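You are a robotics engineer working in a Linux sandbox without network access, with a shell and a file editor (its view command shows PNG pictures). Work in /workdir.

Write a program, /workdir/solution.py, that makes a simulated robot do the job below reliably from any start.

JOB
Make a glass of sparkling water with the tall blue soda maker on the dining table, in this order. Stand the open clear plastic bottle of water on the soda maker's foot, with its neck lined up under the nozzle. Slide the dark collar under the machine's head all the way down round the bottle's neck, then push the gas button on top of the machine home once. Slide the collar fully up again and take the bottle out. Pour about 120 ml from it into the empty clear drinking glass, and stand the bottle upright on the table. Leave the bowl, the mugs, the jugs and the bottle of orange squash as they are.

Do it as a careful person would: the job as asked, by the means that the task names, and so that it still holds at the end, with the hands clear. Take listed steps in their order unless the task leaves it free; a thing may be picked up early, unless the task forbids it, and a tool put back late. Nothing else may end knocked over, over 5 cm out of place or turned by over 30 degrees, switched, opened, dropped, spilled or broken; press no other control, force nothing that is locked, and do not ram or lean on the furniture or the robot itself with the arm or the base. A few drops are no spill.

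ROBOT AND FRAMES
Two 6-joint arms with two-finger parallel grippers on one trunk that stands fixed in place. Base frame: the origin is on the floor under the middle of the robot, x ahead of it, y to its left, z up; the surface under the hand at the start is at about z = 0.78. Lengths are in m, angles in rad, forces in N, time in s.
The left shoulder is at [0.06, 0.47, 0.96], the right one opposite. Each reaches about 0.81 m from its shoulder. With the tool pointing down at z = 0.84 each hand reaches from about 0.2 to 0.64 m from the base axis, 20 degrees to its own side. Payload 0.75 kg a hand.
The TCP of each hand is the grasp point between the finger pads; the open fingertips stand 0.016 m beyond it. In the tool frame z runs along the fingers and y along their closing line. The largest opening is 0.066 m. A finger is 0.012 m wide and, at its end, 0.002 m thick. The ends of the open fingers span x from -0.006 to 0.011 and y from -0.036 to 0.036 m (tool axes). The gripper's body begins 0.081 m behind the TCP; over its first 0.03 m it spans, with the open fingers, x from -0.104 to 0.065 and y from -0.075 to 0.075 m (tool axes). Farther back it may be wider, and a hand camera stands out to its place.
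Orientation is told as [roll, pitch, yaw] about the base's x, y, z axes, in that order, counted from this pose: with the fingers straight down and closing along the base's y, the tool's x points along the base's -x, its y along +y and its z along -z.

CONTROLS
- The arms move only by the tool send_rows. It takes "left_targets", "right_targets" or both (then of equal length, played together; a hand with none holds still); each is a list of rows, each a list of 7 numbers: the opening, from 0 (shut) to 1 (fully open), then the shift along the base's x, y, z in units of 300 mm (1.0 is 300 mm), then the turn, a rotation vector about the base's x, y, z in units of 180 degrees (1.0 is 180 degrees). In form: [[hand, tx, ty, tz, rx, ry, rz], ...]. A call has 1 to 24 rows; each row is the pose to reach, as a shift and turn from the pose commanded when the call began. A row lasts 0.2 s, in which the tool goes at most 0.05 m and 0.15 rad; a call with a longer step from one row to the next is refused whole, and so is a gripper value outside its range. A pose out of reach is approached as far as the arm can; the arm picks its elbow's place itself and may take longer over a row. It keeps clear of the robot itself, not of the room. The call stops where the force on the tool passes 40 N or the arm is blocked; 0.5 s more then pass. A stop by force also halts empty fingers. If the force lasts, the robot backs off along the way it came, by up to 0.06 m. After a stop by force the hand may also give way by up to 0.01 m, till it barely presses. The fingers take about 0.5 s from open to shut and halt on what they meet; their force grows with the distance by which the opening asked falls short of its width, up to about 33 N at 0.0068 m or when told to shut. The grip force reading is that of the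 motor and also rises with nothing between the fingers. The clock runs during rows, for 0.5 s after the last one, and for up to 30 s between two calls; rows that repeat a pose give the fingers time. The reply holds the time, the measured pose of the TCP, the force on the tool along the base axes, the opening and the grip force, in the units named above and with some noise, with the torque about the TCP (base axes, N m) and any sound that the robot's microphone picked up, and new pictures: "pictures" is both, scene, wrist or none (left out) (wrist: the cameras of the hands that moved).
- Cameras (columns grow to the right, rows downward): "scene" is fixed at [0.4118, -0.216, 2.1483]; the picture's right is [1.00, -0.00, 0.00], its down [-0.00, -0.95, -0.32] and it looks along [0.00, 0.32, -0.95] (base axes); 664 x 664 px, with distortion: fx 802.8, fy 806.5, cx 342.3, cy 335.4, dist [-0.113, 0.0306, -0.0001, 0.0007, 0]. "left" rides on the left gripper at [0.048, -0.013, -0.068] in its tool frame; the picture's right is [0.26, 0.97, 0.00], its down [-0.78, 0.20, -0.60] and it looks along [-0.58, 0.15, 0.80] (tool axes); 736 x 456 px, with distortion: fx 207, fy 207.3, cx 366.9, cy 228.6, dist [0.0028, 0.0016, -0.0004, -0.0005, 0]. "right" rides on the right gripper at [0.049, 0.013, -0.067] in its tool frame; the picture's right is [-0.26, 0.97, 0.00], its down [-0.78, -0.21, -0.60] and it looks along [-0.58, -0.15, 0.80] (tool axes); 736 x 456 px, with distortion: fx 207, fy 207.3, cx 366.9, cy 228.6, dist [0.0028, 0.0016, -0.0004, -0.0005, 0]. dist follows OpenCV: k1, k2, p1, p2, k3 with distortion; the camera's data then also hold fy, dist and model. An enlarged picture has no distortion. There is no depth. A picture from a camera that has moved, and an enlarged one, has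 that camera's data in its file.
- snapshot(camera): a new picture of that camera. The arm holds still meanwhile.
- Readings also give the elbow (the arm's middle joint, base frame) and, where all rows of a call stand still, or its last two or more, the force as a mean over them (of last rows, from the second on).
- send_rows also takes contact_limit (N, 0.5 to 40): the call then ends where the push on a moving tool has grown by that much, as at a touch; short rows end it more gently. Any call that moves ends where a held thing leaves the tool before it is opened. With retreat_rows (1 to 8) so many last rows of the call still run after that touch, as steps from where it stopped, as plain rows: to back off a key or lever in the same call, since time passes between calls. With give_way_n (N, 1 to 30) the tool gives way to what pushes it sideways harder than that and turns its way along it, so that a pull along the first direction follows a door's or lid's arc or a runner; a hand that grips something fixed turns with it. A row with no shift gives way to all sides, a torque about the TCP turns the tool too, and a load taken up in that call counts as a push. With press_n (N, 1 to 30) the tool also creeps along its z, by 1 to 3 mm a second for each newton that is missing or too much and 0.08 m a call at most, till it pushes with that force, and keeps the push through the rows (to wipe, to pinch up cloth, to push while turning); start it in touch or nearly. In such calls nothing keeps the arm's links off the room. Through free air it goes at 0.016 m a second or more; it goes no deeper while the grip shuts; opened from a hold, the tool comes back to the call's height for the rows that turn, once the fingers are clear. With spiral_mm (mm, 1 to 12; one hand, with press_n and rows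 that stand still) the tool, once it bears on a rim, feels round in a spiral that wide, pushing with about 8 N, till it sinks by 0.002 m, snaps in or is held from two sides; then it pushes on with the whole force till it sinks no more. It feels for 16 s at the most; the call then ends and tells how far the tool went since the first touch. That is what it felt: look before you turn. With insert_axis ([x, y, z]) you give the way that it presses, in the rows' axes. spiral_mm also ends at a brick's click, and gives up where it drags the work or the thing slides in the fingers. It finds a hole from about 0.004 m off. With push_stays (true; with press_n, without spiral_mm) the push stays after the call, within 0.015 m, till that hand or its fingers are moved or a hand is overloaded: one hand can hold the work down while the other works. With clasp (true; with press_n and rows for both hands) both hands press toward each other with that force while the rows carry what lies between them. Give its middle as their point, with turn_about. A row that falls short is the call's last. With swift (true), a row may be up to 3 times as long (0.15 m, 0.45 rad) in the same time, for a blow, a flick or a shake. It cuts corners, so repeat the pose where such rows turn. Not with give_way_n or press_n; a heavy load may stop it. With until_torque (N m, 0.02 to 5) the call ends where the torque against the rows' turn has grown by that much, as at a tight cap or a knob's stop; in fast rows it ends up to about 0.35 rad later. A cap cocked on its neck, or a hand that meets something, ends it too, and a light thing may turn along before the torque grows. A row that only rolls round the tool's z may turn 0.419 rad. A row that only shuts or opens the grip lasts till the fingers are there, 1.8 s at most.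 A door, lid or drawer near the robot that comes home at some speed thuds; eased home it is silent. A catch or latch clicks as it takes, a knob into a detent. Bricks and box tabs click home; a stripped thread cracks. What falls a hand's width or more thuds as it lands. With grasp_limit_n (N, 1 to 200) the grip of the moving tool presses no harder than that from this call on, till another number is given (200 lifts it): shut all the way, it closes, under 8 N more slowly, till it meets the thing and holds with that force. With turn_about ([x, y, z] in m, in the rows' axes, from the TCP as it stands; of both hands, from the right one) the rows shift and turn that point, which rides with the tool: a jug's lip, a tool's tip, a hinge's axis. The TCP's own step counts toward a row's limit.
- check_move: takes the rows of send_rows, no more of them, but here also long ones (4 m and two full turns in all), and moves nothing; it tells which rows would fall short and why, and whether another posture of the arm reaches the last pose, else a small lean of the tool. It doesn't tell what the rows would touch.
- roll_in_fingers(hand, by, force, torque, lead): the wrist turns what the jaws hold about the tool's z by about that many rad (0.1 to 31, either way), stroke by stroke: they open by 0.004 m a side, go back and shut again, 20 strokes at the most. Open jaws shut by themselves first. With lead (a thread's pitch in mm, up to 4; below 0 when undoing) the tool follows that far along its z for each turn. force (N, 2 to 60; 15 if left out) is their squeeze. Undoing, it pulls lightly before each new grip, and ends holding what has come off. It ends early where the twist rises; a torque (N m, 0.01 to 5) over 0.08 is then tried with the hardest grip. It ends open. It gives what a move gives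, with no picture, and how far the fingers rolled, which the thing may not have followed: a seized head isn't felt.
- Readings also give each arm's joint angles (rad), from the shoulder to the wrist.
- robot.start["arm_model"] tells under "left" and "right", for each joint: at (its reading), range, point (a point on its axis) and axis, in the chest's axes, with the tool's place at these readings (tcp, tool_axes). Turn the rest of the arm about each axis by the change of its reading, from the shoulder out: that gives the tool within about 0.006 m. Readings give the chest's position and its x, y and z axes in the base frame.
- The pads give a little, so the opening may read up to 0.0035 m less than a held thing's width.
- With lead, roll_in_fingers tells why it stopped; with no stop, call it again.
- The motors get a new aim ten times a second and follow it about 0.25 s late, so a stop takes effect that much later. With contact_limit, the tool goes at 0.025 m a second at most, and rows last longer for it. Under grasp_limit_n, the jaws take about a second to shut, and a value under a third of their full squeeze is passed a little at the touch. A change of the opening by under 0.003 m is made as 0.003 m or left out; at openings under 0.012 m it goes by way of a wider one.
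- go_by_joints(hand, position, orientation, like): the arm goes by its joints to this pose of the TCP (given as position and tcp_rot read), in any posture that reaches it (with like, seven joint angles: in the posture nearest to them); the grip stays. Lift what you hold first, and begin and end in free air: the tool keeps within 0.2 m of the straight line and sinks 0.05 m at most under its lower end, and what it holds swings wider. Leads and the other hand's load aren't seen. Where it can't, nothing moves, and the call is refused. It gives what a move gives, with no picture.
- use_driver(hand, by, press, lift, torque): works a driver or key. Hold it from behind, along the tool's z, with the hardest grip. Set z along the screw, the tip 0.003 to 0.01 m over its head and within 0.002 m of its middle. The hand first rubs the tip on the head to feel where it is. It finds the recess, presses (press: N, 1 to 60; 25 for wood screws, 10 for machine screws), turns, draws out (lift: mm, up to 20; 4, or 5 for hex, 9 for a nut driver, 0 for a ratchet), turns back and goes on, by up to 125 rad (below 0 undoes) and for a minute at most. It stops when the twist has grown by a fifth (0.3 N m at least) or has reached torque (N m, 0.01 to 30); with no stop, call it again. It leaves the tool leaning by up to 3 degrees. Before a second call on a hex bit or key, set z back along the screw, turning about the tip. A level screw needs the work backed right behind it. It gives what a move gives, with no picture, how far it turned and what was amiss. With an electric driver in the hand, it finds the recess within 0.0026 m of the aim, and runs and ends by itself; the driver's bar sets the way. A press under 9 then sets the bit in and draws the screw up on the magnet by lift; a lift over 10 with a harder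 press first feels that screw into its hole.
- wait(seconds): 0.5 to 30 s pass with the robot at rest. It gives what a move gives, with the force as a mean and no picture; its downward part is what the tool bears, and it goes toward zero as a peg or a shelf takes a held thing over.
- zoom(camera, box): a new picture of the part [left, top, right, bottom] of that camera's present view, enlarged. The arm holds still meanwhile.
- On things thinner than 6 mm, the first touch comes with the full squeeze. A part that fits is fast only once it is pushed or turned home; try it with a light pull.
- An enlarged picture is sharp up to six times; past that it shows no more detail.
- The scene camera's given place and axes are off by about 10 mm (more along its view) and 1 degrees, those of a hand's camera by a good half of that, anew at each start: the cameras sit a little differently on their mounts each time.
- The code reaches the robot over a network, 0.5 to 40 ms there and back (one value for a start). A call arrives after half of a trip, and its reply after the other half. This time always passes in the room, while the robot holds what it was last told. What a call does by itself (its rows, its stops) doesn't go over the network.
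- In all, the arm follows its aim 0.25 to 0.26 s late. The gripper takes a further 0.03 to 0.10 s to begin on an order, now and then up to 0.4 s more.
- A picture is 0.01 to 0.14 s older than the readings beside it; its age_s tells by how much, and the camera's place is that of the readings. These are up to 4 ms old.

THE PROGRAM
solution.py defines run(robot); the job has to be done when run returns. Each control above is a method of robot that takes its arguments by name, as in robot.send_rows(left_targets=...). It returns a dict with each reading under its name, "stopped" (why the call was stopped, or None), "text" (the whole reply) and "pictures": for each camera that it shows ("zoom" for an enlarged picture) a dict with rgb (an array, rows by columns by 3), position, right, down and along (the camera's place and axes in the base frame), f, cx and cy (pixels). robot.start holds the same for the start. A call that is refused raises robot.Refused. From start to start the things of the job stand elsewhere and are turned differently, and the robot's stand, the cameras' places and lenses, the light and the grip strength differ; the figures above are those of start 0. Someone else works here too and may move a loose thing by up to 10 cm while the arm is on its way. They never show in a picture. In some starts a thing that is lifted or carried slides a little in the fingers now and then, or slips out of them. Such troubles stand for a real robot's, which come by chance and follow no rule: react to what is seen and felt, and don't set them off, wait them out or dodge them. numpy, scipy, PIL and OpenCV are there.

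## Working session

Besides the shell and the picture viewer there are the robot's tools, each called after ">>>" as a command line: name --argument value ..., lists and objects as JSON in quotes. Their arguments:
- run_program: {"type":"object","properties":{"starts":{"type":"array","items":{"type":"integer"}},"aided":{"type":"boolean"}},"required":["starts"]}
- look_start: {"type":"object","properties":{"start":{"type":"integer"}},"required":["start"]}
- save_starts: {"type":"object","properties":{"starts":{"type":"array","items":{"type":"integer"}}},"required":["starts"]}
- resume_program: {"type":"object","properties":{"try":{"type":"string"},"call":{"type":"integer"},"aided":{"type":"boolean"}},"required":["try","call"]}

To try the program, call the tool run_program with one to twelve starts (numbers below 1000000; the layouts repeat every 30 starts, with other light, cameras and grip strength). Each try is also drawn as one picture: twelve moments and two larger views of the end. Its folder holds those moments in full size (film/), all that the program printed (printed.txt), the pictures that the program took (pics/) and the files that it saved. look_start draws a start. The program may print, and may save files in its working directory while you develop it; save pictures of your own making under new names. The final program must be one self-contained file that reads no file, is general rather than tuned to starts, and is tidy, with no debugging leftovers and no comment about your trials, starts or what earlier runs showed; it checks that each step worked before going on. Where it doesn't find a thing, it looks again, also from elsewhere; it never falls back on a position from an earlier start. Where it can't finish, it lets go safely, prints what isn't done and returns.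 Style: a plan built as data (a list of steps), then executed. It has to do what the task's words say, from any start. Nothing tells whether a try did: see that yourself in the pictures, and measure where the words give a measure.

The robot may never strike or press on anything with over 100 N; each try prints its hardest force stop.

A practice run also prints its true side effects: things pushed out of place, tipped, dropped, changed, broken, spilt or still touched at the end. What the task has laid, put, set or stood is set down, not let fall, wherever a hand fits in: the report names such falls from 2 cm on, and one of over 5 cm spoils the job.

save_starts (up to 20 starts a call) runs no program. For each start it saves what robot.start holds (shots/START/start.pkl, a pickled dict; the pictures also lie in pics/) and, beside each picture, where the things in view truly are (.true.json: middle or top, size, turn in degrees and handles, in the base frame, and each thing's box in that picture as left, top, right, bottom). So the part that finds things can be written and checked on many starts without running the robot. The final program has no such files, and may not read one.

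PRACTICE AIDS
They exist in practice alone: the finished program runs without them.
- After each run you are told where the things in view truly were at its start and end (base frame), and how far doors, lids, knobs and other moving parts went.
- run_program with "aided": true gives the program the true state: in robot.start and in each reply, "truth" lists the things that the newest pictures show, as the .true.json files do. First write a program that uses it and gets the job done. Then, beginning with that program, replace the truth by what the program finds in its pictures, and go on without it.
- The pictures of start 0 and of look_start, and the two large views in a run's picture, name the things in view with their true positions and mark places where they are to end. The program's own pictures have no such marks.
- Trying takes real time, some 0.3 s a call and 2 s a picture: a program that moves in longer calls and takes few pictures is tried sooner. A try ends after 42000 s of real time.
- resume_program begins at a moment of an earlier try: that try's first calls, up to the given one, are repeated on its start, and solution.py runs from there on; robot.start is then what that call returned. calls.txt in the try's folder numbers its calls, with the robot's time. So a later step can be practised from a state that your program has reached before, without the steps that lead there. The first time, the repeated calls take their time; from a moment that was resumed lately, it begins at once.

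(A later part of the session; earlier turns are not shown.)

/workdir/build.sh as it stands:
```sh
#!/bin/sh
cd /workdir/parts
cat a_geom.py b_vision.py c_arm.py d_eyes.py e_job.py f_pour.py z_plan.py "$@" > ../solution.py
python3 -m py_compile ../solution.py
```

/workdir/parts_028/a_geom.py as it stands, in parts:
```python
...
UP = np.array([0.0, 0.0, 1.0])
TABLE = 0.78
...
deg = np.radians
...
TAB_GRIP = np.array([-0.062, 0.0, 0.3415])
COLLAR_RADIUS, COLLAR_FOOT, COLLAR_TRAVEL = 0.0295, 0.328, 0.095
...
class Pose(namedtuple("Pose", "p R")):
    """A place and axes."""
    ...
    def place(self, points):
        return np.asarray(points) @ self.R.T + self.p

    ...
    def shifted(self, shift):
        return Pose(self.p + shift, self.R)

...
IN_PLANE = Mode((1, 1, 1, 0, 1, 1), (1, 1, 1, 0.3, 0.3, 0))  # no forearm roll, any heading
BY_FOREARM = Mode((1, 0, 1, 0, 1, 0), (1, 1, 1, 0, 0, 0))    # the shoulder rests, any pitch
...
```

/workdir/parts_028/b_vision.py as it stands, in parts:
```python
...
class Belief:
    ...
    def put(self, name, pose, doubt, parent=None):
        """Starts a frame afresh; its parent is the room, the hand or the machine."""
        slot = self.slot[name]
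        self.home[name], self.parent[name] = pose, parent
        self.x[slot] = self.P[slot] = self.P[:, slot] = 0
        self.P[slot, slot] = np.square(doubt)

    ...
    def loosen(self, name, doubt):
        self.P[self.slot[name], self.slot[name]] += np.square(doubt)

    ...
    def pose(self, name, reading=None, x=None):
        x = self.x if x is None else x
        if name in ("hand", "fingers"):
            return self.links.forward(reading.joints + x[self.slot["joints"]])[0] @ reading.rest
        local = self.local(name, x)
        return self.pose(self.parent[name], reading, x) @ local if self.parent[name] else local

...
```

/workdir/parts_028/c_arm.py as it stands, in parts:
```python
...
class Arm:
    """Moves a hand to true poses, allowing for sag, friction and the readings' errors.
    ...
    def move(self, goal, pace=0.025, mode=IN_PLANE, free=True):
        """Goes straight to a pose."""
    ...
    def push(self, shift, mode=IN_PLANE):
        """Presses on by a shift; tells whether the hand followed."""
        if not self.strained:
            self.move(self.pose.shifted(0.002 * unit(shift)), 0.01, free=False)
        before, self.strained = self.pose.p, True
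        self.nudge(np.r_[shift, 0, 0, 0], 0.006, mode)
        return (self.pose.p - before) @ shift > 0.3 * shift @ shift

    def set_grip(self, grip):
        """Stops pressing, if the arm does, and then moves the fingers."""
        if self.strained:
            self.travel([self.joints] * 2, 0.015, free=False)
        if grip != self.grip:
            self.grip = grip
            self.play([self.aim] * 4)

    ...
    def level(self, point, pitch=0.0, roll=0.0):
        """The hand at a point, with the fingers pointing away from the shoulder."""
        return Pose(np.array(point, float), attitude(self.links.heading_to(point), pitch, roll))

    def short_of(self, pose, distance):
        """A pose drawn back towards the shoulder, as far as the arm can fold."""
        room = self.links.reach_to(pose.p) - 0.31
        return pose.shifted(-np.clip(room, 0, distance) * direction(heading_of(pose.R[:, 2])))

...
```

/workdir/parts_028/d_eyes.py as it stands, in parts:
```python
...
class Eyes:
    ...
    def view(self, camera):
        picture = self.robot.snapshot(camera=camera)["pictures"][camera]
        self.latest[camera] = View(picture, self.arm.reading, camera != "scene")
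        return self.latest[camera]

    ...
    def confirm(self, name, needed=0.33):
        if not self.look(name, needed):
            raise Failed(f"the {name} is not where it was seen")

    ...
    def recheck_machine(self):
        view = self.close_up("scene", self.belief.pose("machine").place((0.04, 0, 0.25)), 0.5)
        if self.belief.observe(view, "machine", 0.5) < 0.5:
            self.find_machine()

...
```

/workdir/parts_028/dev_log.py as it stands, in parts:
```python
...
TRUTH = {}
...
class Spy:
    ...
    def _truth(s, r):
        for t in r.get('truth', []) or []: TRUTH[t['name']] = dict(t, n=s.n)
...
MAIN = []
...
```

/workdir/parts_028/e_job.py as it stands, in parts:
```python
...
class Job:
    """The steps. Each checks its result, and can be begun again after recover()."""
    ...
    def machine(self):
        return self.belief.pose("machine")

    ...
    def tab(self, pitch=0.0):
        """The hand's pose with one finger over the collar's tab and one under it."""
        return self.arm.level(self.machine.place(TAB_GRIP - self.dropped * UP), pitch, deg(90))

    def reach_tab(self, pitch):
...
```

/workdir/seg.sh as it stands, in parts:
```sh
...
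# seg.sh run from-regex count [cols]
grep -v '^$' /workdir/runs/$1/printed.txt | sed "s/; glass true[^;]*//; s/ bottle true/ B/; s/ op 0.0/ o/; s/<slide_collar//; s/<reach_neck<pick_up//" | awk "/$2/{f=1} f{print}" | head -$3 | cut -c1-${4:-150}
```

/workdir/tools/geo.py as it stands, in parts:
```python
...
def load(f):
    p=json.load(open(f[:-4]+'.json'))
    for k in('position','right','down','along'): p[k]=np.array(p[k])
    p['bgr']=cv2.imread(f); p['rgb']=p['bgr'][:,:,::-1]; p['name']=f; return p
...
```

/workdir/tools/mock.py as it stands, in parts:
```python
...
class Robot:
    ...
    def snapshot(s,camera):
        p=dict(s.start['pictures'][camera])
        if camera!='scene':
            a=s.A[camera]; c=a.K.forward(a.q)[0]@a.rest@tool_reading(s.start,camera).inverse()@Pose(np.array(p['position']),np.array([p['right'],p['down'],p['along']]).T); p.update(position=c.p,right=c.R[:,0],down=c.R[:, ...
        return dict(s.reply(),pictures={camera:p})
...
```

```bash
cd /workdir; for s in 9 33 41 31; do echo "=== $s"; grep -v '^$' runs/028_start$s/printed.txt | awk '/Done: stand the bottle under/{f=1} /Done: slide the collar up/{f=0} f{print}' | grep "drive_tab\|Try\|Done\|look ('collar" | sed "s/; glass true[^;]*//; s/ bottle true/ B/; s/<slide_collar//; s/push<drive_tab//; s/ roll [0-9.]*//; s/ tilt.*collar/ collar/; s/ -> 1.0 \[[^]]*\]//" | cut -c1-110 | head -62; done
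```

```text
=== 9
Done: stand the bottle under the nozzle.
   120 look ('collar',) B [3.0, 3.0, 130.0] collar 0.0007/-0.0000
   125 look ('collar',) B [3.0, 3.0, 130.0] collar 0.0007/-0.0001
131 t138 move< [-61.0, -0.5, 341.3] F[0, 1, 6] pitch -0.2 op 0.0064
132 t139  [-61.6, -0.1, 340.9] F[4, -2, 12] pitch -1.3 op 0.0064
133 t140  [-61.7, -0.0, 340.6] F[10, -4, 17] pitch -2.7 op 0.0064
134 t142  [-61.6, -0.0, 340.6] F[9, -5, 22] pitch -3.9 op 0.0067
135 t143  [-62.0, 0.3, 340.0] F[16, -9, 28] pitch -5.1 op 0.007
136 t144  [-62.0, 0.1, 332.9] F[10, -4, 28] pitch -5.5 op 0.007
137 t145  [-61.8, 0.2, 323.8] F[8, -4, 28] pitch -5.5 op 0.007
138 t146  [-62.0, -0.2, 315.7] F[3, -1, 28] pitch -5.8 op 0.007
139 t147  [-61.9, -0.1, 305.9] F[2, 1, 29] pitch -5.8 op 0.007
140 t148  [-62.0, -0.1, 297.2] F[-1, 2, 28] pitch -5.8 op 0.007
141 t150  [-61.8, -0.2, 287.8] F[-6, 4, 28] pitch -5.9 op 0.007
142 t151  [-61.8, -1.4, 278.7] F[-14, 10, 28] pitch -6.0 op 0.0073
143 t152  [-62.1, -1.8, 267.6] F[-14, 9, 28] pitch -6.3 op 0.0073
144 t153  [-62.0, -2.4, 256.4] F[-16, 10, 29] pitch -6.2 op 0.0073
145 t154  [-62.2, -3.8, 250.0] F[-16, 8, 28] pitch -6.0 op 0.0073
146 t155  [-62.1, -4.0, 246.4] F[-15, 7, 29] pitch -6.2 op 0.0073
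147 t156  [-62.1, -3.9, 246.4] F[-15, 6, 32] pitch -6.8 op 0.0073
148 t157  [-62.1, -3.8, 246.3] F[-15, 8, 35] pitch -7.4 op 0.0076
   153 look ('collar',) B [3.0, 4.0, 130.0] collar 0.095/0.0936
Done: slide the collar down.
Done: push the gas button.
   179 look ('collar',) B [3.0, 4.0, 130.0] collar 0.095/0.0942
   181 look ('collar',) B [3.0, 4.0, 130.0] collar 0.095/0.0944
186 t210 move< [-60.3, -1.8, 249.7] F[-5, 1, -11] pitch 11.4 op 0.009
187 t211  [-59.6, -1.9, 250.6] F[-1, 2, -18] pitch 12.4 op 0.0095
188 t212  [-60.2, -1.7, 250.3] F[2, 0, -23] pitch 13.5 op 0.0101
189 t214  [-56.6, 1.2, 259.9] F[15, -8, -14] pitch 10.7 op 0.0078
190 t215  [-56.6, 1.7, 268.3] F[14, -5, -13] pitch 7.3 op 0.0067
191 t217  [-57.4, 1.6, 275.1] F[11, 0, -13] pitch 4.8 op 0.0067
192 t218  [-58.4, 0.3, 283.7] F[14, -3, -13] pitch 2.2 op 0.0078
193 t219  [-58.4, 0.1, 293.0] F[4, 2, -13] pitch -0.6 op 0.0095
194 t221  [-58.9, -0.8, 297.7] F[-1, 4, -17] pitch -2.1 op 0.0104
195 t222  [-60.0, -2.6, 305.5] F[-2, 8, -19] pitch -4.2 op 0.0126
196 t223  [-60.6, -3.2, 312.7] F[-7, 9, -20] pitch -6.2 op 0.0146
197 t225  [-64.6, -6.3, 359.4] F[-2, 0, 0] pitch -13.8 op 0.0 !! stopped in row 3 (left hand): the held thing 
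Trying to slide the collar up: stopped in row 3 (left hand): the held thing left the tool; the commanded pose 
   222 look ('collar',) B [133.0, -23.0, 2.0] collar 0.0789/0.0007
   227 look ('collar',) B [133.0, -23.0, 2.0] collar 0.0789/0.0004
Trying to slide the collar up: the fingers missed the collar's tab.
   255 look ('collar',) B [133.0, -23.0, 2.0] collar 0.0789/-0.0001
   257 look ('collar',) B [133.0, -23.0, 2.0] collar 0.0789/-0.0056
Trying to slide the collar up: the fingers missed the collar's tab.
   278 look ('collar',) B [133.0, -23.0, 2.0] collar 0.0789/-0.0051
   283 look ('collar',) B [133.0, -23.0, 2.0] collar 0.0789/-0.0050
Trying to slide the collar up: the fingers missed the collar's tab.
   305 look ('collar',) B [133.0, -23.0, 2.0] collar 0.0789/-0.0050
   309 look ('collar',) B [133.0, -23.0, 2.0] collar 0.0789/-0.0051
Trying to slide the collar up: the fingers missed the collar's tab.
   337 look ('collar',) B [133.0, -23.0, 2.0] collar 0.0789/-0.0051
   340 look ('collar',) B [133.0, -23.0, 2.0] collar 0.0789/-0.0052
Trying to slide the collar up: the fingers missed the collar's tab.
   369 look ('collar',) B [133.0, -23.0, 2.0] collar 0.0789/-0.0052
   372 look ('collar',) B [133.0, -23.0, 2.0] collar 0.0789/-0.0053
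Trying to slide the collar up: the fingers missed the collar's tab.
   401 look ('collar',) B [133.0, -23.0, 2.0] collar 0.0789/-0.0053
   403 look ('collar',) B [133.0, -23.0, 2.0] collar 0.0789/-0.0054
Trying to slide the collar up: the fingers missed the collar's tab.
=== 33
Done: stand the bottle under the nozzle.
   71 look ('collar',) B [2.0, 2.0, 130.0] collar 0.0007/-0.0000
   74 look ('collar',) B [2.0, 2.0, 130.0] collar 0.0007/-0.0001
79 t76 move< [-62.5, -1.2, 341.4] F[4, 0, 9] pitch -0.0 op 0.0063
80 t77  [-62.6, -1.2, 341.2] F[5, -5, 15] pitch -1.4 op 0.0063
81 t78  [-62.8, -1.0, 340.9] F[11, -6, 18] pitch -2.6 op 0.0066
82 t80  [-62.8, -1.0, 340.6] F[12, -6, 24] pitch -3.9 op 0.0066
83 t81  [-63.3, -1.0, 335.6] F[14, -6, 26] pitch -4.6 op 0.0069
84 t82  [-62.9, -1.0, 326.4] F[10, -4, 26] pitch -4.6 op 0.0069
85 t83  [-63.1, -1.1, 317.5] F[8, -4, 26] pitch -4.7 op 0.0069
86 t84  [-62.8, -1.2, 310.8] F[0, 0, 27] pitch -5.0 op 0.0069
87 t85  [-62.9, -1.2, 301.3] F[-2, 3, 27] pitch -5.1 op 0.0069
88 t86  [-62.8, -1.4, 291.5] F[-5, 3, 27] pitch -5.1 op 0.0069
89 t87  [-62.7, -1.6, 282.6] F[-9, 6, 28] pitch -5.1 op 0.0069
90 t88  [-62.6, -1.8, 271.7] F[-13, 8, 28] pitch -5.1 op 0.0069
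91 t90  [-62.5, -1.8, 261.0] F[-17, 9, 27] pitch -5.0 op 0.0069
92 t91  [-62.4, -1.8, 255.0] F[-19, 9, 27] pitch -5.0 op 0.0069
93 t92  [-62.6, -2.2, 250.3] F[-20, 10, 28] pitch -5.0 op 0.0069
94 t92  [-62.7, -2.5, 246.7] F[-21, 10, 28] pitch -5.0 op 0.0069
95 t93  [-62.7, -2.5, 246.6] F[-22, 10, 32] pitch -5.7 op 0.0073
96 t94  [-63.5, -3.7, 246.8] F[-3, 0, 0] pitch -6.2 op 0.0073 !! stopped in row 2 (left hand): the force on th
Trying to slide the collar down: stopped in row 2 (left hand): the force on the tool passed its limit at 40 N 
   109 look ('collar',) B [2.0, 3.0, 130.0] collar 0.095/0.0934
   112 look ('collar',) B [2.0, 3.0, 130.0] collar 0.095/0.0935
117 t122 move< [-60.8, -0.1, 246.4] F[4, 0, 8] pitch 0.1 op 0.0063
118 t123  [-60.7, -0.2, 246.2] F[0, 2, 10] pitch -0.5 op 0.0063
119 t124  [-60.7, -0.2, 246.0] F[3, 0, 13] pitch -1.3 op 0.0063
120 t124  [-60.7, -0.3, 245.8] F[2, 0, 14] pitch -2.0 op 0.0066
121 t126  [-61.1, -0.5, 245.7] F[1, 2, 17] pitch -2.5 op 0.0066
122 t126  [-61.0, -0.6, 245.5] F[0, 2, 19] pitch -3.2 op 0.0066
123 t127  [-61.0, -0.6, 245.5] F[-1, 2, 22] pitch -3.8 op 0.0066
124 t128  [-60.9, -0.6, 245.3] F[-2, 3, 25] pitch -4.4 op 0.0069
125 t129  [-60.9, -0.5, 245.0] F[-4, 2, 28] pitch -5.1 op 0.0069
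126 t130  [-60.9, -0.5, 244.9] F[-4, 2, 29] pitch -5.7 op 0.0073
127 t131  [-60.9, -0.5, 244.8] F[-5, 3, 33] pitch -6.4 op 0.0073
128 t132  [-60.9, -0.5, 244.6] F[-5, 4, 36] pitch -7.0 op 0.0073
   133 look ('collar',) B [2.0, 3.0, 130.0] collar 0.095/0.0937
Done: slide the collar down.
Done: push the gas button.
   160 look ('collar',) B [2.0, 3.0, 130.0] collar 0.095/0.0939
   163 look ('collar',) B [2.0, 3.0, 130.0] collar 0.095/0.0943
171 t188 move< [-62.2, -0.9, 250.1] F[-1, 3, -6] pitch 11.7 op 0.0092
172 t189  [-61.3, -1.2, 250.8] F[-1, 2, -12] pitch 12.7 op 0.0096
173 t191  [-59.3, 0.5, 257.7] F[9, -7, -12] pitch 10.6 op 0.0083
174 t192  [-59.6, 0.3, 257.4] F[7, -1, -23] pitch 11.0 op 0.0083
175 t193  [-57.1, 1.3, 267.0] F[15, -6, -15] pitch 8.2 op 0.0069
176 t195  [-57.3, 0.4, 275.4] F[14, -5, -15] pitch 5.3 op 0.0066
177 t196  [-57.8, 0.3, 284.2] F[14, -4, -16] pitch 2.5 op 0.0069
178 t197  [-58.0, 0.1, 292.2] F[13, -3, -17] pitch 0.1 op 0.0073
179 t199  [-58.3, 0.4, 300.4] F[10, 0, -17] pitch -2.3 op 0.0076
180 t200  [-59.4, -0.3, 308.2] F[2, 3, -20] pitch -4.5 op 0.0083
181 t201  [-59.8, -0.9, 315.4] F[-6, 9, -21] pitch -6.5 op 0.0089
182 t202  [-60.0, -1.7, 325.1] F[-7, 9, -22] pitch -8.7 op 0.0099
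183 t204  [-60.0, -1.9, 329.4] F[-5, 8, -22] pitch -9.6 op 0.0102
184 t205  [-60.6, -2.1, 335.0] F[-7, 7, -22] pitch -11.1 op 0.0109
185 t206  [-60.5, -2.2, 338.8] F[-6, 5, -22] pitch -11.9 op 0.0112
186 t206  [-60.6, -2.4, 345.8] F[-8, 7, -20] pitch -13.5 op 0.0119
   192 look ('collar',) B [2.0, 2.0, 130.0] collar 0.014/0.0103
Trying to slide the collar up: the collar is not at its stop.
   204 look ('collar',) B [2.0, 2.0, 130.0] collar 0.014/0.0110
   206 look ('collar',) B [2.0, 2.0, 130.0] collar 0.014/0.0111
211 t238 move< [-62.7, -0.7, 329.5] F[-4, 3, -12] pitch 1.9 op 0.0066
=== 41
Done: stand the bottle under the nozzle.
   82 look ('collar',) B [3.0, -1.0, 130.0] collar 0.0007/-0.0000
   88 look ('collar',) B [3.0, -1.0, 130.0] collar 0.0007/-0.0000
93 t86 move< [-61.6, 0.1, 341.1] F[-1, 1, 7] pitch -0.4 op 0.0062
94 t87  [-61.7, 0.3, 341.0] F[5, -3, 11] pitch -1.6 op 0.0065
95 t88  [-61.8, 0.6, 338.4] F[7, -5, 16] pitch -2.5 op 0.0065
96 t90  [-61.7, 0.5, 328.4] F[7, -5, 16] pitch -2.6 op 0.0065
97 t91  [-61.9, 0.3, 318.6] F[5, -4, 16] pitch -2.6 op 0.0065
98 t92  [-61.7, 0.1, 309.9] F[3, -3, 16] pitch -2.7 op 0.0065
99 t93  [-61.9, 0.4, 298.8] F[5, -1, 16] pitch -2.7 op 0.0065
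100 t94  [-61.8, 0.3, 290.1] F[0, -1, 16] pitch -2.8 op 0.0065
101 t95  [-61.6, -0.1, 280.1] F[-2, 0, 15] pitch -2.8 op 0.0065
102 t96  [-61.5, 0.1, 270.5] F[-4, 1, 16] pitch -2.9 op 0.0065
103 t97  [-61.4, -0.3, 260.2] F[-6, 4, 16] pitch -2.9 op 0.0065
104 t98  [-61.6, -0.2, 255.2] F[-3, 3, 16] pitch -2.8 op 0.0065
105 t99  [-61.5, -0.1, 248.9] F[-6, 4, 16] pitch -2.7 op 0.0065
106 t100  [-61.6, -0.2, 246.6] F[-8, 6, 16] pitch -3.1 op 0.0065
107 t101  [-61.6, -0.3, 246.5] F[-9, 6, 21] pitch -3.7 op 0.0068
108 t102  [-61.7, -0.3, 246.4] F[-4, 2, 23] pitch -4.4 op 0.0068
   113 look ('collar',) B [3.0, -1.0, 130.0] collar 0.095/0.0933
Done: slide the collar down.
Done: push the gas button.
   138 look ('collar',) B [3.0, -1.0, 130.0] collar 0.095/0.0935
   140 look ('collar',) B [3.0, -1.0, 130.0] collar 0.095/0.0935
145 t152 move< [-61.4, -0.3, 248.1] F[2, 1, -15] pitch 12.1 op 0.0091
146 t153  [-61.3, -0.2, 248.2] F[2, -3, -18] pitch 12.8 op 0.0096
147 t155  [-58.7, -0.2, 259.3] F[12, -7, -10] pitch 9.8 op 0.0078
148 t156  [-59.3, -0.2, 266.2] F[12, -4, -12] pitch 7.0 op 0.007
149 t158  [-58.6, -0.2, 276.9] F[12, -5, -11] pitch 3.7 op 0.0065
150 t159  [-59.0, -0.7, 287.6] F[6, -3, -10] pitch 0.5 op 0.0062
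151 t160  [-59.5, -0.7, 296.2] F[7, -4, -9] pitch -2.0 op 0.0065
152 t162  [-60.2, -0.6, 302.8] F[2, -1, -10] pitch -4.0 op 0.0068
153 t163  [-59.1, -1.3, 303.6] F[0, 1, -22] pitch -3.6 op 0.0068
154 t164  [-59.4, -1.5, 308.8] F[-1, 3, -19] pitch -4.9 op 0.007
155 t165  [-59.2, -1.6, 318.5] F[-1, 2, -20] pitch -7.2 op 0.0075
156 t167  [-59.1, -1.9, 328.2] F[-4, 2, -19] pitch -9.4 op 0.0083
157 t168  [-59.7, -2.3, 331.9] F[-2, 3, -19] pitch -10.3 op 0.0088
158 t169  [-59.6, -2.2, 338.7] F[-2, 2, -19] pitch -11.8 op 0.0096
159 t170  [-59.7, -1.8, 342.0] F[-5, 4, -19] pitch -12.4 op 0.0099
160 t171  [-58.2, 1.0, 343.3] F[-4, 3, -19] pitch -12.9 op 0.0099
161 t172  [-58.1, 1.9, 346.3] F[-9, 6, -20] pitch -13.8 op 0.0107
   166 look ('collar',) B [3.0, -1.0, 130.0] collar 0.0/0.0059
Trying to slide the collar up: the collar is not at its stop.
   178 look ('collar',) B [3.0, -1.0, 130.0] collar 0.0/0.0059
   182 look ('collar',) B [3.0, -1.0, 130.0] collar 0.0/0.0062
187 t205 move< [-61.7, -0.1, 339.6] F[-2, 0, -10] pitch 0.9 op 0.0062
188 t206  [-61.2, -0.2, 340.0] F[-5, 2, -13] pitch 1.5 op 0.0062
189 t206  [-60.2, -0.6, 341.0] F[-2, 4, -15] pitch 2.0 op 0.0065
190 t207  [-59.5, -0.8, 341.6] F[-2, -1, -16] pitch 2.4 op 0.0065
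191 t208  [-59.3, -0.8, 341.8] F[3, 1, -19] pitch 3.0 op 0.0065
192 t210  [-59.3, -0.8, 344.4] F[5, 0, -13] pitch 2.4 op 0.0065
   197 look ('collar',) B [2.0, -1.0, 130.0] collar 0.0/-0.0023
=== 31
Done: stand the bottle under the nozzle.
   117 look ('collar',) B [2.0, -3.0, 130.0] collar 0.0008/-0.0000
   120 look ('collar',) B [2.0, -3.0, 130.0] collar 0.0008/-0.0001
125 t124 move< [-60.8, -0.3, 342.3] F[-2, 2, 4] pitch -0.0 op 0.0065
126 t125  [-62.5, -0.3, 341.0] F[-6, 1, 10] pitch -0.9 op 0.0065
127 t126  [-62.5, -0.3, 340.8] F[-5, 0, 15] pitch -2.2 op 0.0065
128 t128  [-62.7, -0.3, 340.5] F[1, -3, 19] pitch -3.5 op 0.0068
129 t129  [-62.6, -0.4, 338.3] F[-1, -3, 24] pitch -4.5 op 0.0068
130 t130  [-62.5, -0.4, 329.4] F[-3, 1, 24] pitch -4.8 op 0.0071
131 t131  [-62.5, -0.6, 320.5] F[-5, 3, 25] pitch -4.9 op 0.0071
132 t132  [-62.4, -0.7, 312.6] F[-16, 5, 25] pitch -5.1 op 0.0071
133 t133  [-62.4, -1.4, 302.1] F[-17, 6, 26] pitch -5.1 op 0.0071
134 t134  [-62.2, -1.7, 290.7] F[-18, 7, 25] pitch -4.9 op 0.0071
135 t136  [-62.7, -6.4, 279.0] F[-11, -1, 24] pitch -4.7 op 0.0071
136 t137  [-62.7, -6.5, 269.1] F[-18, 4, 25] pitch -4.8 op 0.0071
137 t138  [-62.8, -6.6, 257.8] F[-17, 1, 24] pitch -4.8 op 0.0071
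138 t139  [-62.6, -6.7, 252.2] F[-18, 5, 24] pitch -4.7 op 0.0071
139 t140  [-62.8, -6.5, 246.8] F[-17, 0, 24] pitch -4.6 op 0.0071
140 t141  [-62.8, -6.5, 246.6] F[-16, 3, 27] pitch -5.1 op 0.0071
141 t142  [-62.8, -6.4, 246.5] F[-16, -3, 29] pitch -5.8 op 0.0071
   146 look ('collar',) B [2.0, -3.0, 130.0] collar 0.095/0.0929
Done: slide the collar down.
Done: push the gas button.
   173 look ('collar',) B [2.0, -3.0, 130.0] collar 0.095/0.0940
   176 look ('collar',) B [2.0, -3.0, 130.0] collar 0.095/0.0938
184 t198 move< [-62.2, 1.0, 251.8] F[4, -1, -7] pitch 11.4 op 0.0088
185 t199  [-62.4, 0.8, 251.9] F[3, 0, -12] pitch 12.6 op 0.0095
186 t200  [-60.1, 1.6, 259.8] F[10, -6, -11] pitch 10.4 op 0.0082
187 t202  [-59.6, 2.2, 266.0] F[8, -3, -11] pitch 8.1 op 0.0075
188 t203  [-58.9, 2.0, 275.9] F[10, 0, -11] pitch 5.0 op 0.0068
189 t205  [-58.6, 1.3, 285.2] F[8, 0, -10] pitch 2.2 op 0.0065
190 t206  [-59.5, 0.5, 294.1] F[6, -2, -11] pitch -0.4 op 0.0065
191 t207  [-59.9, 0.4, 302.4] F[0, 4, -12] pitch -2.8 op 0.0068
192 t209  [-60.2, 0.2, 307.7] F[-1, 5, -15] pitch -4.6 op 0.0071
193 t210  [-60.8, 0.1, 314.3] F[-8, 9, -18] pitch -6.3 op 0.0075
194 t211  [-60.2, -0.2, 323.2] F[-11, 10, -17] pitch -8.2 op 0.0082
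195 t212  [-60.2, -0.4, 329.2] F[-11, 10, -17] pitch -9.7 op 0.0088
196 t214  [-60.2, -1.0, 334.9] F[-11, 11, -18] pitch -10.9 op 0.0092
197 t215  [-60.5, -0.7, 339.4] F[-11, 9, -18] pitch -11.9 op 0.0099
198 t216  [-60.9, -0.7, 345.3] F[-13, 10, -17] pitch -13.5 op 0.0105
   203 look ('collar',) B [2.0, -3.0, 130.0] collar 0.0/-0.0026
```

```bash
cd /workdir; for d in runs/02[3-8]_start*; do f=$(grep "drive_tab" $d/printed.txt | python3 -c "
import sys,re
L=[re.search(r'\[(\S+), (\S+), (\S+)\] F\[(\S+), (\S+), (\S+)\] pitch (\S+).*op (\S+)',l) for l in sys.stdin]
L=[[float(x) for x in m.groups()] for m in L if m]
dn=[l[5] for l in L if 270<l[2]<325 and l[5]>0]; up=[l for l in L if l[5]<0 and 255<l[2]<335]
import numpy as np
if dn and up:
  o=np.array([l[7] for l in up]); p=np.array([l[6] for l in up]); print('down',np.median(dn),'up',[int(-l[5]) for l in up],'tilt at min opening',np.round(p[o<=o.min()+1e-4].mean(),1))
"); echo "$d $f"; done | grep down; head -c 1500 parts/dev0.py; ls tools; cat tools/rp.py | head -40
```

```text
runs/027_start0 down 14.0 up [12, 10, 10, 12, 10, 12, 15, 14, 17] tilt at min opening 1.4
runs/027_start2 down 14.0 up [12, 10, 9, 9, 10, 12, 16, 15, 14] tilt at min opening 0.6
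runs/027_start6 down 22.5 up [12, 11, 11, 10, 11, 13, 15, 16, 17, 17, 19] tilt at min opening 0.2
runs/027_start7 down 17.0 up [12, 10, 10, 11, 11, 13, 15, 14, 14] tilt at min opening 1.0
runs/028_start10 down 16.0 up [12, 9, 8, 9, 10, 12, 14, 15, 15, 16] tilt at min opening 0.3
runs/028_start31 down 25.0 up [11, 11, 11, 10, 11, 12, 15, 18, 17, 17, 18] tilt at min opening 0.9
runs/028_start33 down 27.0 up [12, 23, 15, 15, 16, 17, 17, 20, 21, 22, 22, 12, 15, 16, 20, 14] tilt at min opening 3.1
runs/028_start34 down 22.0 up [11, 12, 11, 12, 11, 14, 15, 16, 14, 15] tilt at min opening 1.9
runs/028_start35 down 16.0 up [16, 14, 14, 13, 12, 15, 17, 19, 19, 17] tilt at min opening 1.2
runs/028_start38 down 17.0 up [12, 24, 17, 17, 15, 15, 14, 16, 18, 18] tilt at min opening 0.8
runs/028_start41 down 16.0 up [10, 12, 11, 10, 9, 10, 22, 19, 20, 19, 19] tilt at min opening 0.5
runs/028_start42 down 16.0 up [12, 11, 9, 8, 11, 11, 16, 15, 16, 14] tilt at min opening -0.9
runs/028_start43 down 26.0 up [11, 11, 12, 11, 11, 13, 15, 17, 17, 18, 18] tilt at min opening 1.5
runs/028_start44 down 14.0 up [11, 10, 9, 9, 10, 12, 20, 18, 19, 18, 19] tilt at min opening 0.4
runs/028_start45 down 27.0 up [15, 14, 14, 13, 15, 15, 19, 18, 21, 20] tilt at min opening 3.4
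runs/028_start9 down 28.0 up [14, 13, 13, 13, 13, 17, 19, 20] tilt at min opening 6.0
import numpy as np, pickle, cv2
from scipy.spatial.transform import Rotation as Rot
R0=np.diag([-1.,1.,-1.])
d=np.radians
def rpy2R(a): return Rot.from_euler('xyz',a).as_matrix()@R0
def R2rpy(R): return Rot.from_matrix(R@R0).as_euler('xyz')
def rv(v): return Rot.from_rotvec(v).as_matrix()
def tool(yaw,down=0.,roll=0.):
    return rv([0,0,yaw])@rv([0,down-np.pi/2,0])@R0@rv([0,0,roll])
class Kin:
    def __init__(s,m,chest=(0,0,0.96)):
        s.at=np.array(m['at']); s.pt=np.array(m['point'])+chest; s.ax=np.array(m['axis']); s.rng=np.array(m['range'])
        s.tcp=np.array(m['tcp'])+chest; s.R=np.array(m['tool_axes']).T
        u,_,v=np.linalg.svd(s.R); s.R=u@v
    def fk(s,q,full=False):
        R=np.eye(3); t=np.zeros(3); P=[];A=[]
        for i in range(7):
            P.append(R@s.pt[i]+t); A.append(R@s.ax[i])
            if i==2: continue
            a=s.ax[i]/np.linalg.norm(s.ax[i]); Ri=rv(a*(q[i]-s.at[i]))
            t=R@(s.pt[i]-Ri@s.pt[i])+t; R=R@Ri
        if full: return R@s.tcp+t,R@s.R,np.array(P),np.array(A)
        return R@s.tcp+t,R@s.R
    def jac(s,q):
        p,R,P,A=s.fk(q,True)
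        return np.vstack([np.cross(A,p-P).T,A.T])
    def ik(s,p,R,q0):
        q=np.array(q0,float)
        for it in range(200):
            pp,RR=s.fk(q); e=np.r_[p-pp,Rot.from_matrix(R@RR.T).as_rotvec()*0.3]
            if np.linalg.norm(e)<1e-5: break
            J=s.jac(q); J[3:]*=0.3
            dq=J.T@np.linalg.solve(J@J.T+1e-4*np.eye(6),e)
            n=np.abs(dq).max()
   bfit.py
bundle.py
ffit.py
fric.py
g.pkl
g2.pkl
geo.py
kin.py
last.py
mfit.py
mfit2.log
mfit2.py
mock.py
mont.py
raw.py
reach.py
rp.py
sub.py
sum_loc.py
summ.py
t_aim.py
t_all.py
t_b.py
t_b2.py
t_cal.py
t_cb.py
t_clear.py
t_crop.py
t_diff.py
t_f.py
t_false.py
t_far.py
t_fill.py
t_fric.py
t_g.py
t_gauge.py
t_gf.py
t_gfit.py
t_gs.py
t_held.py
t_lag.py
t_loc.py
t_lv.py
t_man.py
t_prof.py
t_pv.py
t_raw.py
t_scene.py
t_seat.py
t_shape.py
t_side.py
t_slid.py
t_sweep.py
t_tau.py
t_vol.py
t_wall.py
t_z.py
t_zoom.py
t_zsweep.py
up.py
viz.py
"offline access to a run's logged views"
import sys,json,pickle,time,glob
sys.path.insert(0,'/workdir/tools')
exec(open('/workdir/parts/a_geom.py').read()+open('/workdir/parts/b_vision.py').read())
from viz import *
np.set_printoptions(linewidth=200,suppress=True)
def mm(v): return np.round(np.asarray(v)*1000,1).tolist()
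def dg(v): return np.round(np.degrees(v),1).tolist()
class Run:
    def __init__(s,name):
        s.dir=sorted(glob.glob(f'/workdir/runs/{name}*'))[0]; L=pickle.load(open(s.dir+'/log.pkl','rb')); s.log=L['log']; s.start=L['start']; s.K=Linkage(s.start,'left'); s.KR=Linkage(s.start,'right')
        s.views=[l for l in s.log if l['k']=='view']
    def get(s,l):
        if isinstance(l,int): l=[v for v in s.views if v['n']==l][0]
        p,rd=l['view']; p=dict(p); p['rgb']=cv2.imdecode(p['rgb'],1)
        on=l.get('on_hand',rd is not None); rd=rd or s.views[0]['view'][1]; v=View(p,Reading(Pose(*rd[0]),rd[1],Pose(*rd[2]),rd[3]),on)
        B=Belief(s.KR if l.get('side')=='right' else s.K); st=l['state']; B.x=st['x'].copy(); B.P=st['P'].copy(); B.home={k:Pose(*a) for k,a in st['home'].items()}; B.parent=dict(st['parent'])
        if 'bottle' in B.home and int(s.dir.split('/')[-1][:3])<27: h=B.home['bottle']; B.home['bottle']=h.shifted(h.R[:,2]*(NECK-.218))
        return v,B,l
def picture(f):
    p=json.load(open(f.replace('.png','.json'))); p['rgb']=cv2.imread(f)[:,:,::-1].copy(); return p
def start_of(s):
    r=pickle.load(open(f'/workdir/shots/{s}/start.pkl','rb')); T={t['name']:t for t in json.load(open(f'/workdir/shots/{s}/pics/000_scene.true.json'))['things']}
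    K=Linkage(r,'left'); tool=tool_reading(r,'left'); q=K.joints(r); rd=Reading(tool,q,K.forward(q)[0].inverse()@tool,r['left_opening']); return r,T,K,rd
if __name__=='__main__':
    R=Run(sys.argv[1]); ims=[];lab=[]; sc=float(sys.argv[3])
    for n in sys.argv[4:]:
        v,B,l=R.get(int(n)); names=[t for t in l['tag'] if t in B.home]
        sh=[round(float(B.observe(v,t,.3)),2) for t in names]
        ims.append(overlay(B,v,names,sc,upright=True)); lab.append(f'{n} {sh}')
    show(ims,int(sys.argv[2]),1,lab)
```

```bash
cd /workdir; cat tools/sub.py; cat tools/mock.py; python3 - <<'E'
import pickle
L=pickle.load(open('runs/028_start9/log.pkl','rb'))
v=[l for l in L['log'] if l['k']=='view' and l['n']==179][0]
for k,t in v['truth'].items(): print(k,t)
print(L['start'].keys()); print(v['arm'])
E
```

```text
def sub(f,*pairs):
    f='/workdir/parts/'+f
    s=open(f).read()
    for a,b in pairs:
        assert s.count(a)==1,(f,a,s.count(a))
        s=s.replace(a,b)
    open(f,'w').write(s)
def between(f,a,b,new):
    f='/workdir/parts/'+f
    s=open(f).read(); i=s.index(a); j=s.index(b,i) if b else len(s)
    open(f,'w').write(s[:i]+new+s[j:])
"kinematic smoke test of solution.py: no physics, vision stubbed by the truth"
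import sys,pickle,json,os
os.chdir('/tmp')
src=open('/workdir/solution.py').read()
G={'__name__':'solution'}; exec(compile(src.replace("print('\\n' * 1500)","pass"),'solution.py','exec'),G); globals().update({k:v for k,v in G.items() if not k.startswith('__')})
class Limb:
    def __init__(s,start,side):
        s.K=Linkage(start,side); s.q=s.K.joints(start); s.rest=s.K.forward(s.q)[0].inverse()@tool_reading(start,side); s.cmd=s.K.forward(s.q)[0]; s.op=.066
class Robot:
    class Refused(Exception): pass
    def __init__(s,n,script=None):
        s.start=pickle.load(open(f'/workdir/shots/{n}/start.pkl','rb')); s.T={t['name']:t for t in json.load(open(f'/workdir/shots/{n}/pics/000_scene.true.json'))['things']}
        s.A={k:Limb(s.start,k) for k in ('left','right')}; s.t=0; s.n=0; s.script=script or {}; s.worst=9
        s.seat=np.array(s.T["soda maker's seat"]['top']); s.bottle=np.array(s.T['soda bottle']['centre'])
    def reply(s,text='',stopped=None):
        s.n+=1; o=dict(clock=s.t,text=text,stopped=stopped,pictures={})
        for k,a in s.A.items():
            t=a.K.forward(a.q)[0]@a.rest; q=np.array(s.start[k+'_joint angles']); q[a.K.moving]=a.q
            o.update({k+'_position':t.p.tolist(),k+'_tcp_rot':Rotation.from_matrix(t.R@FINGERS_DOWN).as_euler('xyz').tolist(),k+'_joint angles':q.tolist(),k+'_opening':a.op,k+'_ft_force':[0,0,0]})
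            if a.op==.0342: s.bottle=t.p
        return o
    def send_rows(s,left_targets=None,right_targets=None):
        rows=left_targets or right_targets; a=s.A['left' if left_targets else 'right']
        assert 1<=len(rows)<=24; o=a.cmd; last=np.zeros(6); text=''
        for r in rows:
            tw=np.r_[np.array(r[1:4])*.3,np.array(r[4:])*np.pi]; assert np.linalg.norm(tw[:3]-last[:3])<.05 and np.linalg.norm(turn_between(turn(last[3:]),turn(tw[3:])))<.15,(tw,last); last=tw
            a.cmd=o.nudged(tw); c=a.cmd; fl=TABLE+NECK+.015*(flat(c.p-s.seat)<.06); c=c.shifted(UP*max(0,fl-c.p[2])) if a.op==.0342 and c.R[2,0]<-.99 else c; c=Pose(np.r_[c.p[:2],np.clip(c.p[2],TABLE+.2465,TABLE+.3415)],c.R) if a.op==.006 else c; a.q,miss=a.K.solve(c,a.q); s.t+=.2; assert miss<.01,miss
            s.worst=min(s.worst,np.abs(a.q[:,None]-a.K.limits).min())
        p=a.cmd.p; s.t+=.5
        if r[0]>0: a.op=.066*r[0]
        elif a.op>.035: a.op=.0342 if abs(a.cmd.R[2,0])>.8 and p[2]<1.05 else .006 if p[2]<1.14 else 0
        if p[2]>1.2 and flat(p-s.seat)<.04 and a.cmd.place(FINGERTIP)[2]<1.236: text='heard: click'
        if s.script.get('slip')==s.n: a.op=0; return s.reply(stopped='the held thing left')
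        if s.script.get('halt')==s.n: return s.reply(stopped='force')
        return s.reply(text)
    def go_by_joints(s,hand,position,orientation,like):
        a=s.A[hand]; g=Pose(np.array(position),Rotation.from_euler('xyz',orientation).as_matrix()@FINGERS_DOWN)@a.rest.inverse(); a.q,miss=a.K.solve(g,np.array(like)[a.K.moving]); assert miss<.002; a.cmd=g; s.t+=3; return s.reply()
    def wait(s,seconds): s.t+=seconds; return s.reply()
    def snapshot(s,camera):
        p=dict(s.start['pictures'][camera])
        if camera!='scene':
            a=s.A[camera]; c=a.K.forward(a.q)[0]@a.rest@tool_reading(s.start,camera).inverse()@Pose(np.array(p['position']),np.array([p['right'],p['down'],p['along']]).T); p.update(position=c.p,right=c.R[:,0],down=c.R[:,1],along=c.R[:,2])
        return dict(s.reply(),pictures={camera:p})
    def zoom(s,camera,box):
        h,w=s.start['pictures'][camera]['rgb'].shape[:2]; assert 0<=box[0]<box[2]<=w and 0<=box[1]<box[3]<=h,box
        return dict(s.reply(),pictures={'zoom':s.snapshot(camera)['pictures'][camera]})
def test(n,script=None):
    r=Robot(n,script)
    def sweep(self,view,name,low,high,height=0,*a):
        p=np.array({'machine':r.seat,'bottle':r.bottle,'glass':r.T['juice glass']['centre']}[name])[:2]
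        return [(1,standing(*p,height))] if np.all((p>low)&(p<high)) else []
    Belief.sweep=sweep; Belief.fit=lambda self,view,name,x,*a,**k:(self.x,self.P,np.ones(200)); Belief.guesses=lambda self,*a:[self.x]
    def read(self):
        t=r.A['left'].K.forward(r.A['left'].q)[0]@r.A['left'].rest; tilt=np.degrees(np.arccos(-t.R[2,0])); v=getattr(self,'v',0); self.v=v+.35*max(0,28*(tilt-84)-v)
        if 'V' in os.environ: print(round(tilt,1),round(self.v))
        return self.v
    Gauge.read=read
    G['run'](r); print('== start',n,'t',round(r.t),'calls',r.n,'limit margin',round(r.worst,2))
if __name__=='__main__':
    for n in sys.argv[1].split(','): test(int(n),eval(sys.argv[2]) if len(sys.argv)>2 else None)
soda bottle {'name': 'soda bottle', 'centre': [0.592, 0.201, 0.91], 'size': [0.08, 0.078, 0.228], 'yaw': -4.0, 'tilt': 0, 'foot_top_z': [0.796, 1.024], 'n': 179}
soda maker's seat {'name': "soda maker's seat", 'top': [0.589, 0.197, 0.795], 'size': [0.084, 0.084], 'yaw': -89.0, 'n': 179}
soda maker collar {'name': 'soda maker collar', 'centre': [0.584, 0.197, 1.056], 'handles': [[0.537, 0.197, 1.027]], 'moves': 'slides', 'axis': [0.0, 0.0, -1.0], 'now': 0.095, 'shut_open': [0.0, 0.095], 'n': 179}
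soda maker gas button {'name': 'soda maker gas button', 'centre': [0.609, 0.198, 1.236], 'handles': [[0.609, 0.198, 1.239]], 'moves': 'slides', 'axis': [0.0, 0.0, -1.0], 'now': -0.0, 'shut_open': [0.0, 0.004], 'n': 179}
juice glass {'name': 'juice glass', 'centre': [0.392, 0.394, 0.828], 'size': [0.07, 0.068, 0.095], 'yaw': -8.0, 'tilt': 0, 'foot_top_z': [0.78, 0.875], 'n': 179}
dining table {'name': 'dining table', 'top': [0.44, -0.08, 0.78], 'size': [1.4, 0.24], 'yaw': 90.0, 'n': 72}
soda maker {'name': 'soda maker', 'centre': [0.624, 0.198, 1.006], 'size': [0.13, 0.23, 0.452], 'yaw': -89.0, 'tilt': 0, 'foot_top_z': [0.78, 1.232], 'n': 179}
wet lettuce leaf {'name': 'wet lettuce leaf', 'centre': [0.689, -0.092, 0.792], 'size': [0.042, 0.098, 0.018], 'yaw': -82.0, 'tilt': 38, 'foot_top_z': [0.765, 0.819], 'n': 153}
green side plate {'name': 'green side plate', 'centre': [0.69, -0.13, 0.792], 'size': [0.19, 0.19, 0.024], 'yaw': 90.0, 'tilt': 0, 'foot_top_z': [0.78, 0.804], 'n': 150}
salad spinner lid {'name': 'salad spinner lid', 'centre': [0.708, -0.36, 0.909], 'handles': [[0.58, -0.36, 0.909]], 'moves': 'turns', 'axis': [0.0, 1.0, 0.0], 'pivot': [0.836, -0.36, 0.909], 'now': -0.0, 'shut_open': [0.0, 105.0], 'n': 35}
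salad spinner crank {'name': 'salad spinner crank', 'centre': [0.71, -0.405, 0.942], 'handles': [[0.71, -0.42, 0.953]], 'moves': 'turns', 'axis': [0.0, 0.0, -1.0], 'pivot': [0.71, -0.36, 0.918], 'now': -0.0, 'shut_open': [0.0, 360.0], 'n': 35}
salad spinner basket {'name': 'salad spinner basket', 'centre': [0.71, -0.36, 0.828], 'moves': 'turns', 'axis': [0.0, 0.0, -1.0], 'pivot': [0.71, -0.36, 0.791], 'now': -0.0, 'shut_open': [0.0, 360.0], 'n': 27}
salad spinner {'name': 'salad spinner', 'centre': [0.718, -0.36, 0.844], 'size': [0.236, 0.247, 0.128], 'yaw': -90.0, 'tilt': 0, 'foot_top_z': [0.78, 0.908], 'n': 35}
lid {'name': 'lid', 'centre': [0.87, -0.07, 1.058], 'size': [0.032, 0.032, 0.016], 'yaw': -90.0, 'tilt': 0, 'foot_top_z': [1.05, 1.066], 'n': 172}
bottle of squash {'name': 'bottle of squash', 'centre': [0.87, -0.07, 0.921], 'size': [0.078, 0.078, 0.283], 'yaw': -90.0, 'tilt': 0, 'foot_top_z': [0.78, 1.063], 'n': 150}
morning mug {'name': 'morning mug', 'centre': [0.634, -0.591, 0.827], 'size': [0.117, 0.078, 0.093], 'yaw': 150.0, 'tilt': 0, 'foot_top_z': [0.78, 0.873], 'handles': [[0.589, -0.565, 0.833]], 'n': 179}
milk jug {'name': 'milk jug', 'centre': [0.685, -0.768, 0.85], 'size': [0.15, 0.101, 0.14], 'yaw': -130.0, 'tilt': 0, 'foot_top_z': [0.78, 0.92], 'n': 179}
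breakfast bowl {'name': 'breakfast bowl', 'centre': [0.67, 0.43, 0.81], 'size': [0.146, 0.142, 0.059], 'yaw': 90.0, 'tilt': 0, 'foot_top_z': [0.78, 0.839], 'n': 179}
wilted lettuce leaf {'name': 'wilted lettuce leaf', 'centre': [0.88, 0.161, 0.784], 'size': [0.04, 0.091, 0.008], 'yaw': 99.0, 'tilt': 17, 'foot_top_z': [0.772, 0.795], 'n': 150}
cup of coffee beans {'name': 'cup of coffee beans', 'centre': [0.91, 0.06, 0.81], 'size': [0.06, 0.058, 0.06], 'yaw': 90.0, 'tilt': 0, 'foot_top_z': [0.78, 0.84], 'n': 112}
yellow dish cloth {'name': 'yellow dish cloth', 'centre': [0.797, 0.442, 0.781], 'corners': [[0.726, 0.518, 0.781], [0.724, 0.37, 0.781], [0.871, 0.365, 0.781], [0.873, 0.513, 0.781]], 'top_z': 0.783, 'own_corners': [[0.871, 0.365, 0.781], [0.873, 0.513, 0.781], [0.726, 0.518, 0.781], [0.724, 0.37, 0.781]], 'lies_open': 1.0, 'n': 150}
orange half {'name': 'orange half', 'centre': [0.94, 0.285, 0.811], 'size': [0.072, 0.072, 0.034], 'yaw': 90.0, 'tilt': 0, 'foot_top_z': [0.794, 0.828], 'n': 112}
dict_keys(['stopped', 'text', 'clock', 'left_position', 'left_tcp_rot', 'left_ft_force', 'left_ft_torque', 'left_opening', 'left_grasp_force', 'left_joint angles', 'left_elbow', 'right_position', 'right_tcp_rot', 'right_ft_force', 'right_ft_torque', 'right_opening', 'right_grasp_force', 'right_joint angles', 'right_elbow', 'chest position', 'chest axes', 'truth', 'arm_model'])
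{'aim': array([ 0.49869649, -0.12817911,  2.41361093,  0.07225143, -0.50840229,
       -1.63647159]), 'trim': array([[-0.00030351, -0.0031518 , -0.0036982 , -0.00353082,  0.00648426,
         0.00352841],
       [-0.00330351, -0.00536527,  0.        ,  0.0014384 ,  0.00198426,
         0.00052841]]), 'grip': 0.55, 'strained': False}
```

```bash
cd /workdir; cat > tools/mkresume.py <<'E'
"mkresume.py RUN N : dev part that restores the left job's state at the view of call N"
import sys,pickle,base64,glob
d=sorted(glob.glob(f'/workdir/runs/{sys.argv[1]}*'))[0]; L=pickle.load(open(d+'/log.pkl','rb')); n=int(sys.argv[2])
v=[l for l in L['log'] if l['k']=='view' and l['n']==n][0]
r=[l for l in L['log'] if l['k']!='view' and l['n']<=n][-1]['r']
start=dict(L['start']); start.update(r); start['truth']=list(v['truth'].values()); start['text']=''
blob=base64.b64encode(pickle.dumps(dict(start=start,state=v.get('after',v['state']),arm=v['arm']))).decode()
open('/workdir/parts/dev_resume.py','w').write(f'''
import base64
SAVED = pickle.loads(base64.b64decode("{blob}"))
def _run(robot):
    pics = {{c: robot._r.snapshot(camera=c)["pictures"][c] for c in ("scene", "left", "right")}}
    robot.n = 3; robot.start = dict(SAVED["start"], pictures=pics); robot._truth(robot.start)
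    job = Job(robot, "left", helper=Job(robot, "right")); b = job.belief; s = SAVED["state"]
    b.x, b.P, b.home, b.parent = s["x"], s["P"], {{k: Pose(*v) for k, v in s["home"].items()}}, s["parent"]
    vars(job.arm).update(SAVED["arm"])
    EXP(job)
''')
E
python3 tools/mkresume.py 028_start9 179
cat > parts/dev_exp.py <<'E'

def spy(job):
    job.eyes.view("left"); m = TRUTH["soda maker"]
    print("      TRUE collar", TRUTH["soda maker collar"]["now"], "machine", m["centre"], m["yaw"], "tilt", m["tilt"], m["foot_top_z"], "lag", np.round(job.arm.reading.joints - job.arm.aim, 3).tolist())
_push = Arm.push
def _spied(self, *a, **k):
    r = _push(self, *a, **k); spy(MAIN[0]); return r
Arm.push = _spied
def deep(self, pitch=0.0):
    hand = self.arm.level(self.machine.place((-0.036, 0, 0.3415 - self.dropped)), pitch, deg(90))
    return hand.shifted(-0.016 * hand.R[:, 2])
Job.tab = deep
def EXP(job):
    arm, belief = job.arm, job.belief
    for drop in (0.048, 0.0):
        job.reach_tab(deg(-4))
        arm.set_grip(0); spy(job)
        gripped = arm.pose.p
        for _ in range(16):
            left = TABLE + TAB_GRIP[2] - drop - arm.pose.p[2]
            if left < 0.002 or arm.force > 35: break
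            shift = (0.01 if left > 0.02 else 0.005) * UP + 0.3 * (gripped - arm.pose.p) * (1, 1, 0)
            loaded = (arm.reading.joints - arm.aim)[1] > job.SHOULDER_LAG
            arm.push(shift, BY_FOREARM if loaded else IN_PLANE)
        depth = np.clip(TABLE + TAB_GRIP[2] - arm.pose.p[2], 0, COLLAR_TRAVEL)
        belief.put("collar", Pose(-depth * UP, np.eye(3)), [1e-4, 1e-4, 0.005, 1e-4, 1e-4, 1e-4], "machine")
        belief.loosen("machine", [0.004, 0.004, 0, 0, 0, 0.03])
        belief.loosen("joints", 0.01)
        arm.set_grip(job.AJAR); spy(job)
        arm.move(arm.short_of(job.tab(deg(-4)), 0.06), 0.015)
        job.eyes.recheck_machine()
        job.eyes.confirm("collar")
E
./build.sh dev_log.py dev_resume.py dev_exp.py
```

```text
(no output)
```

>>> resume_program --try "028_start9" --call 179 --aided true

```text
start 9: the program ran to its end; ended at 262 s after 80 calls; force stops 0; side effects: none; picture: runs/030_start9/film.png
truly, at the start (base frame, m): soda bottle middle [0.471, -0.087, 0.894], turned -43.0 degrees; soda maker's seat top [0.59, 0.2, 0.795], turned -90.0 degrees; soda maker collar middle [0.585, 0.2, 1.15], slid to 0.0006 (shut 0.0, open 0.095); soda maker gas button middle [0.61, 0.2, 1.236], slid to -0.0 (shut 0.0, open 0.004); juice glass middle [0.392, 0.394, 0.828], turned -8.0 degrees; dining table top [0.44, -0.08, 0.78], turned 90.0 degrees
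truly, at the end (base frame, m): soda bottle middle [0.584, 0.196, 0.91], turned -2.0 degrees; soda maker collar middle [0.577, 0.193, 1.147], slid to 0.0039 (shut 0.0, open 0.095); soda maker gas button middle [0.602, 0.194, 1.236], slid to -0.0 (shut 0.0, open 0.004); juice glass middle [0.392, 0.394, 0.828], turned -8.0 degrees; dining table top [0.44, -0.08, 0.78], turned 90.0 degrees; soda maker middle [0.617, 0.194, 1.006], turned -88.0 degrees; morning mug middle [0.634, -0.591, 0.827], turned 150.0 degrees; breakfast bowl middle [0.67, 0.43, 0.81], turned 90.0 degrees
truly, parts that move: soda maker collar slides from 0 (shut) to 95 (open) mm: 0.6 at the start, 0.1 to 95 on the way, 3.9 at the end; soda maker gas button slides from 0 (shut) to 4 (open) mm: -0 at the start, -0 to 4 on the way, -0 at the end; salad spinner lid turns from 0 (shut) to 105 (open) degrees: -0 at the start, -0 to -0 on the way, -0 at the end; salad spinner crank turns from 0 (shut) to 360 (open) degrees: -0 at the start, -0 to -0 on the way, -0 at the end; salad spinner basket turns from 0 (shut) to 360 (open) degrees: -0 at the start, -0 to -0 on the way, -0 at the end
[-12, 11, -20] pitch -11.4 roll 89.5 op 0.0095
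      TRUE collar 0.0061 machine [0.622, 0.196, 1.008] -88.0 tilt 1 [0.78, 1.235] lag [-0.011, 0.058, 0.044, 0.012, 0.048, -0.001]
73 t257 push<_spied<EXP<_run [-46.1, 8.8, 340.6] F[-12, 8, -20] pitch -12.4 roll 89.5 op 0.0101
      TRUE collar 0.0018 machine [0.622, 0.195, 1.008] -88.0 tilt 1 [0.78, 1.235] lag [-0.013, 0.06, 0.044, 0.009, 0.049, 0.003]
75 t259 set_grip<EXP<_run [-46.0, 8.4, 340.3] F[-2, 2, -6] pitch -12.3 roll 89.3 op 0.0101
76 t260 set_grip<EXP<_run [-45.0, 8.4, 333.8] F[1, 0, -5] pitch -11.0 roll 89.0 op 0.0342
      TRUE collar 0.0038 machine [0.623, 0.195, 1.009] -88.0 tilt 2 [0.78, 1.239] lag [-0.003, 0.028, 0.016, 0.006, 0.023, 0.008]
78 t262 move<EXP<_run [-101.7, 37.6, 340.7] F[13, -6, -4] pitch -4.1 roll 91.2 op 0.0361
   80 look ('collar',) -> 1.0 [0.72, 0.85, 0.86] bottle true [-5.0, -1.0, 130.0] tilt 0 err [14.5, 9.8, -0.6]; glass true [-197.0, 197.0, 48.0] tilt 0 err [15.6, 11.5, -0.3]; collar 0.0039/0.0014
```

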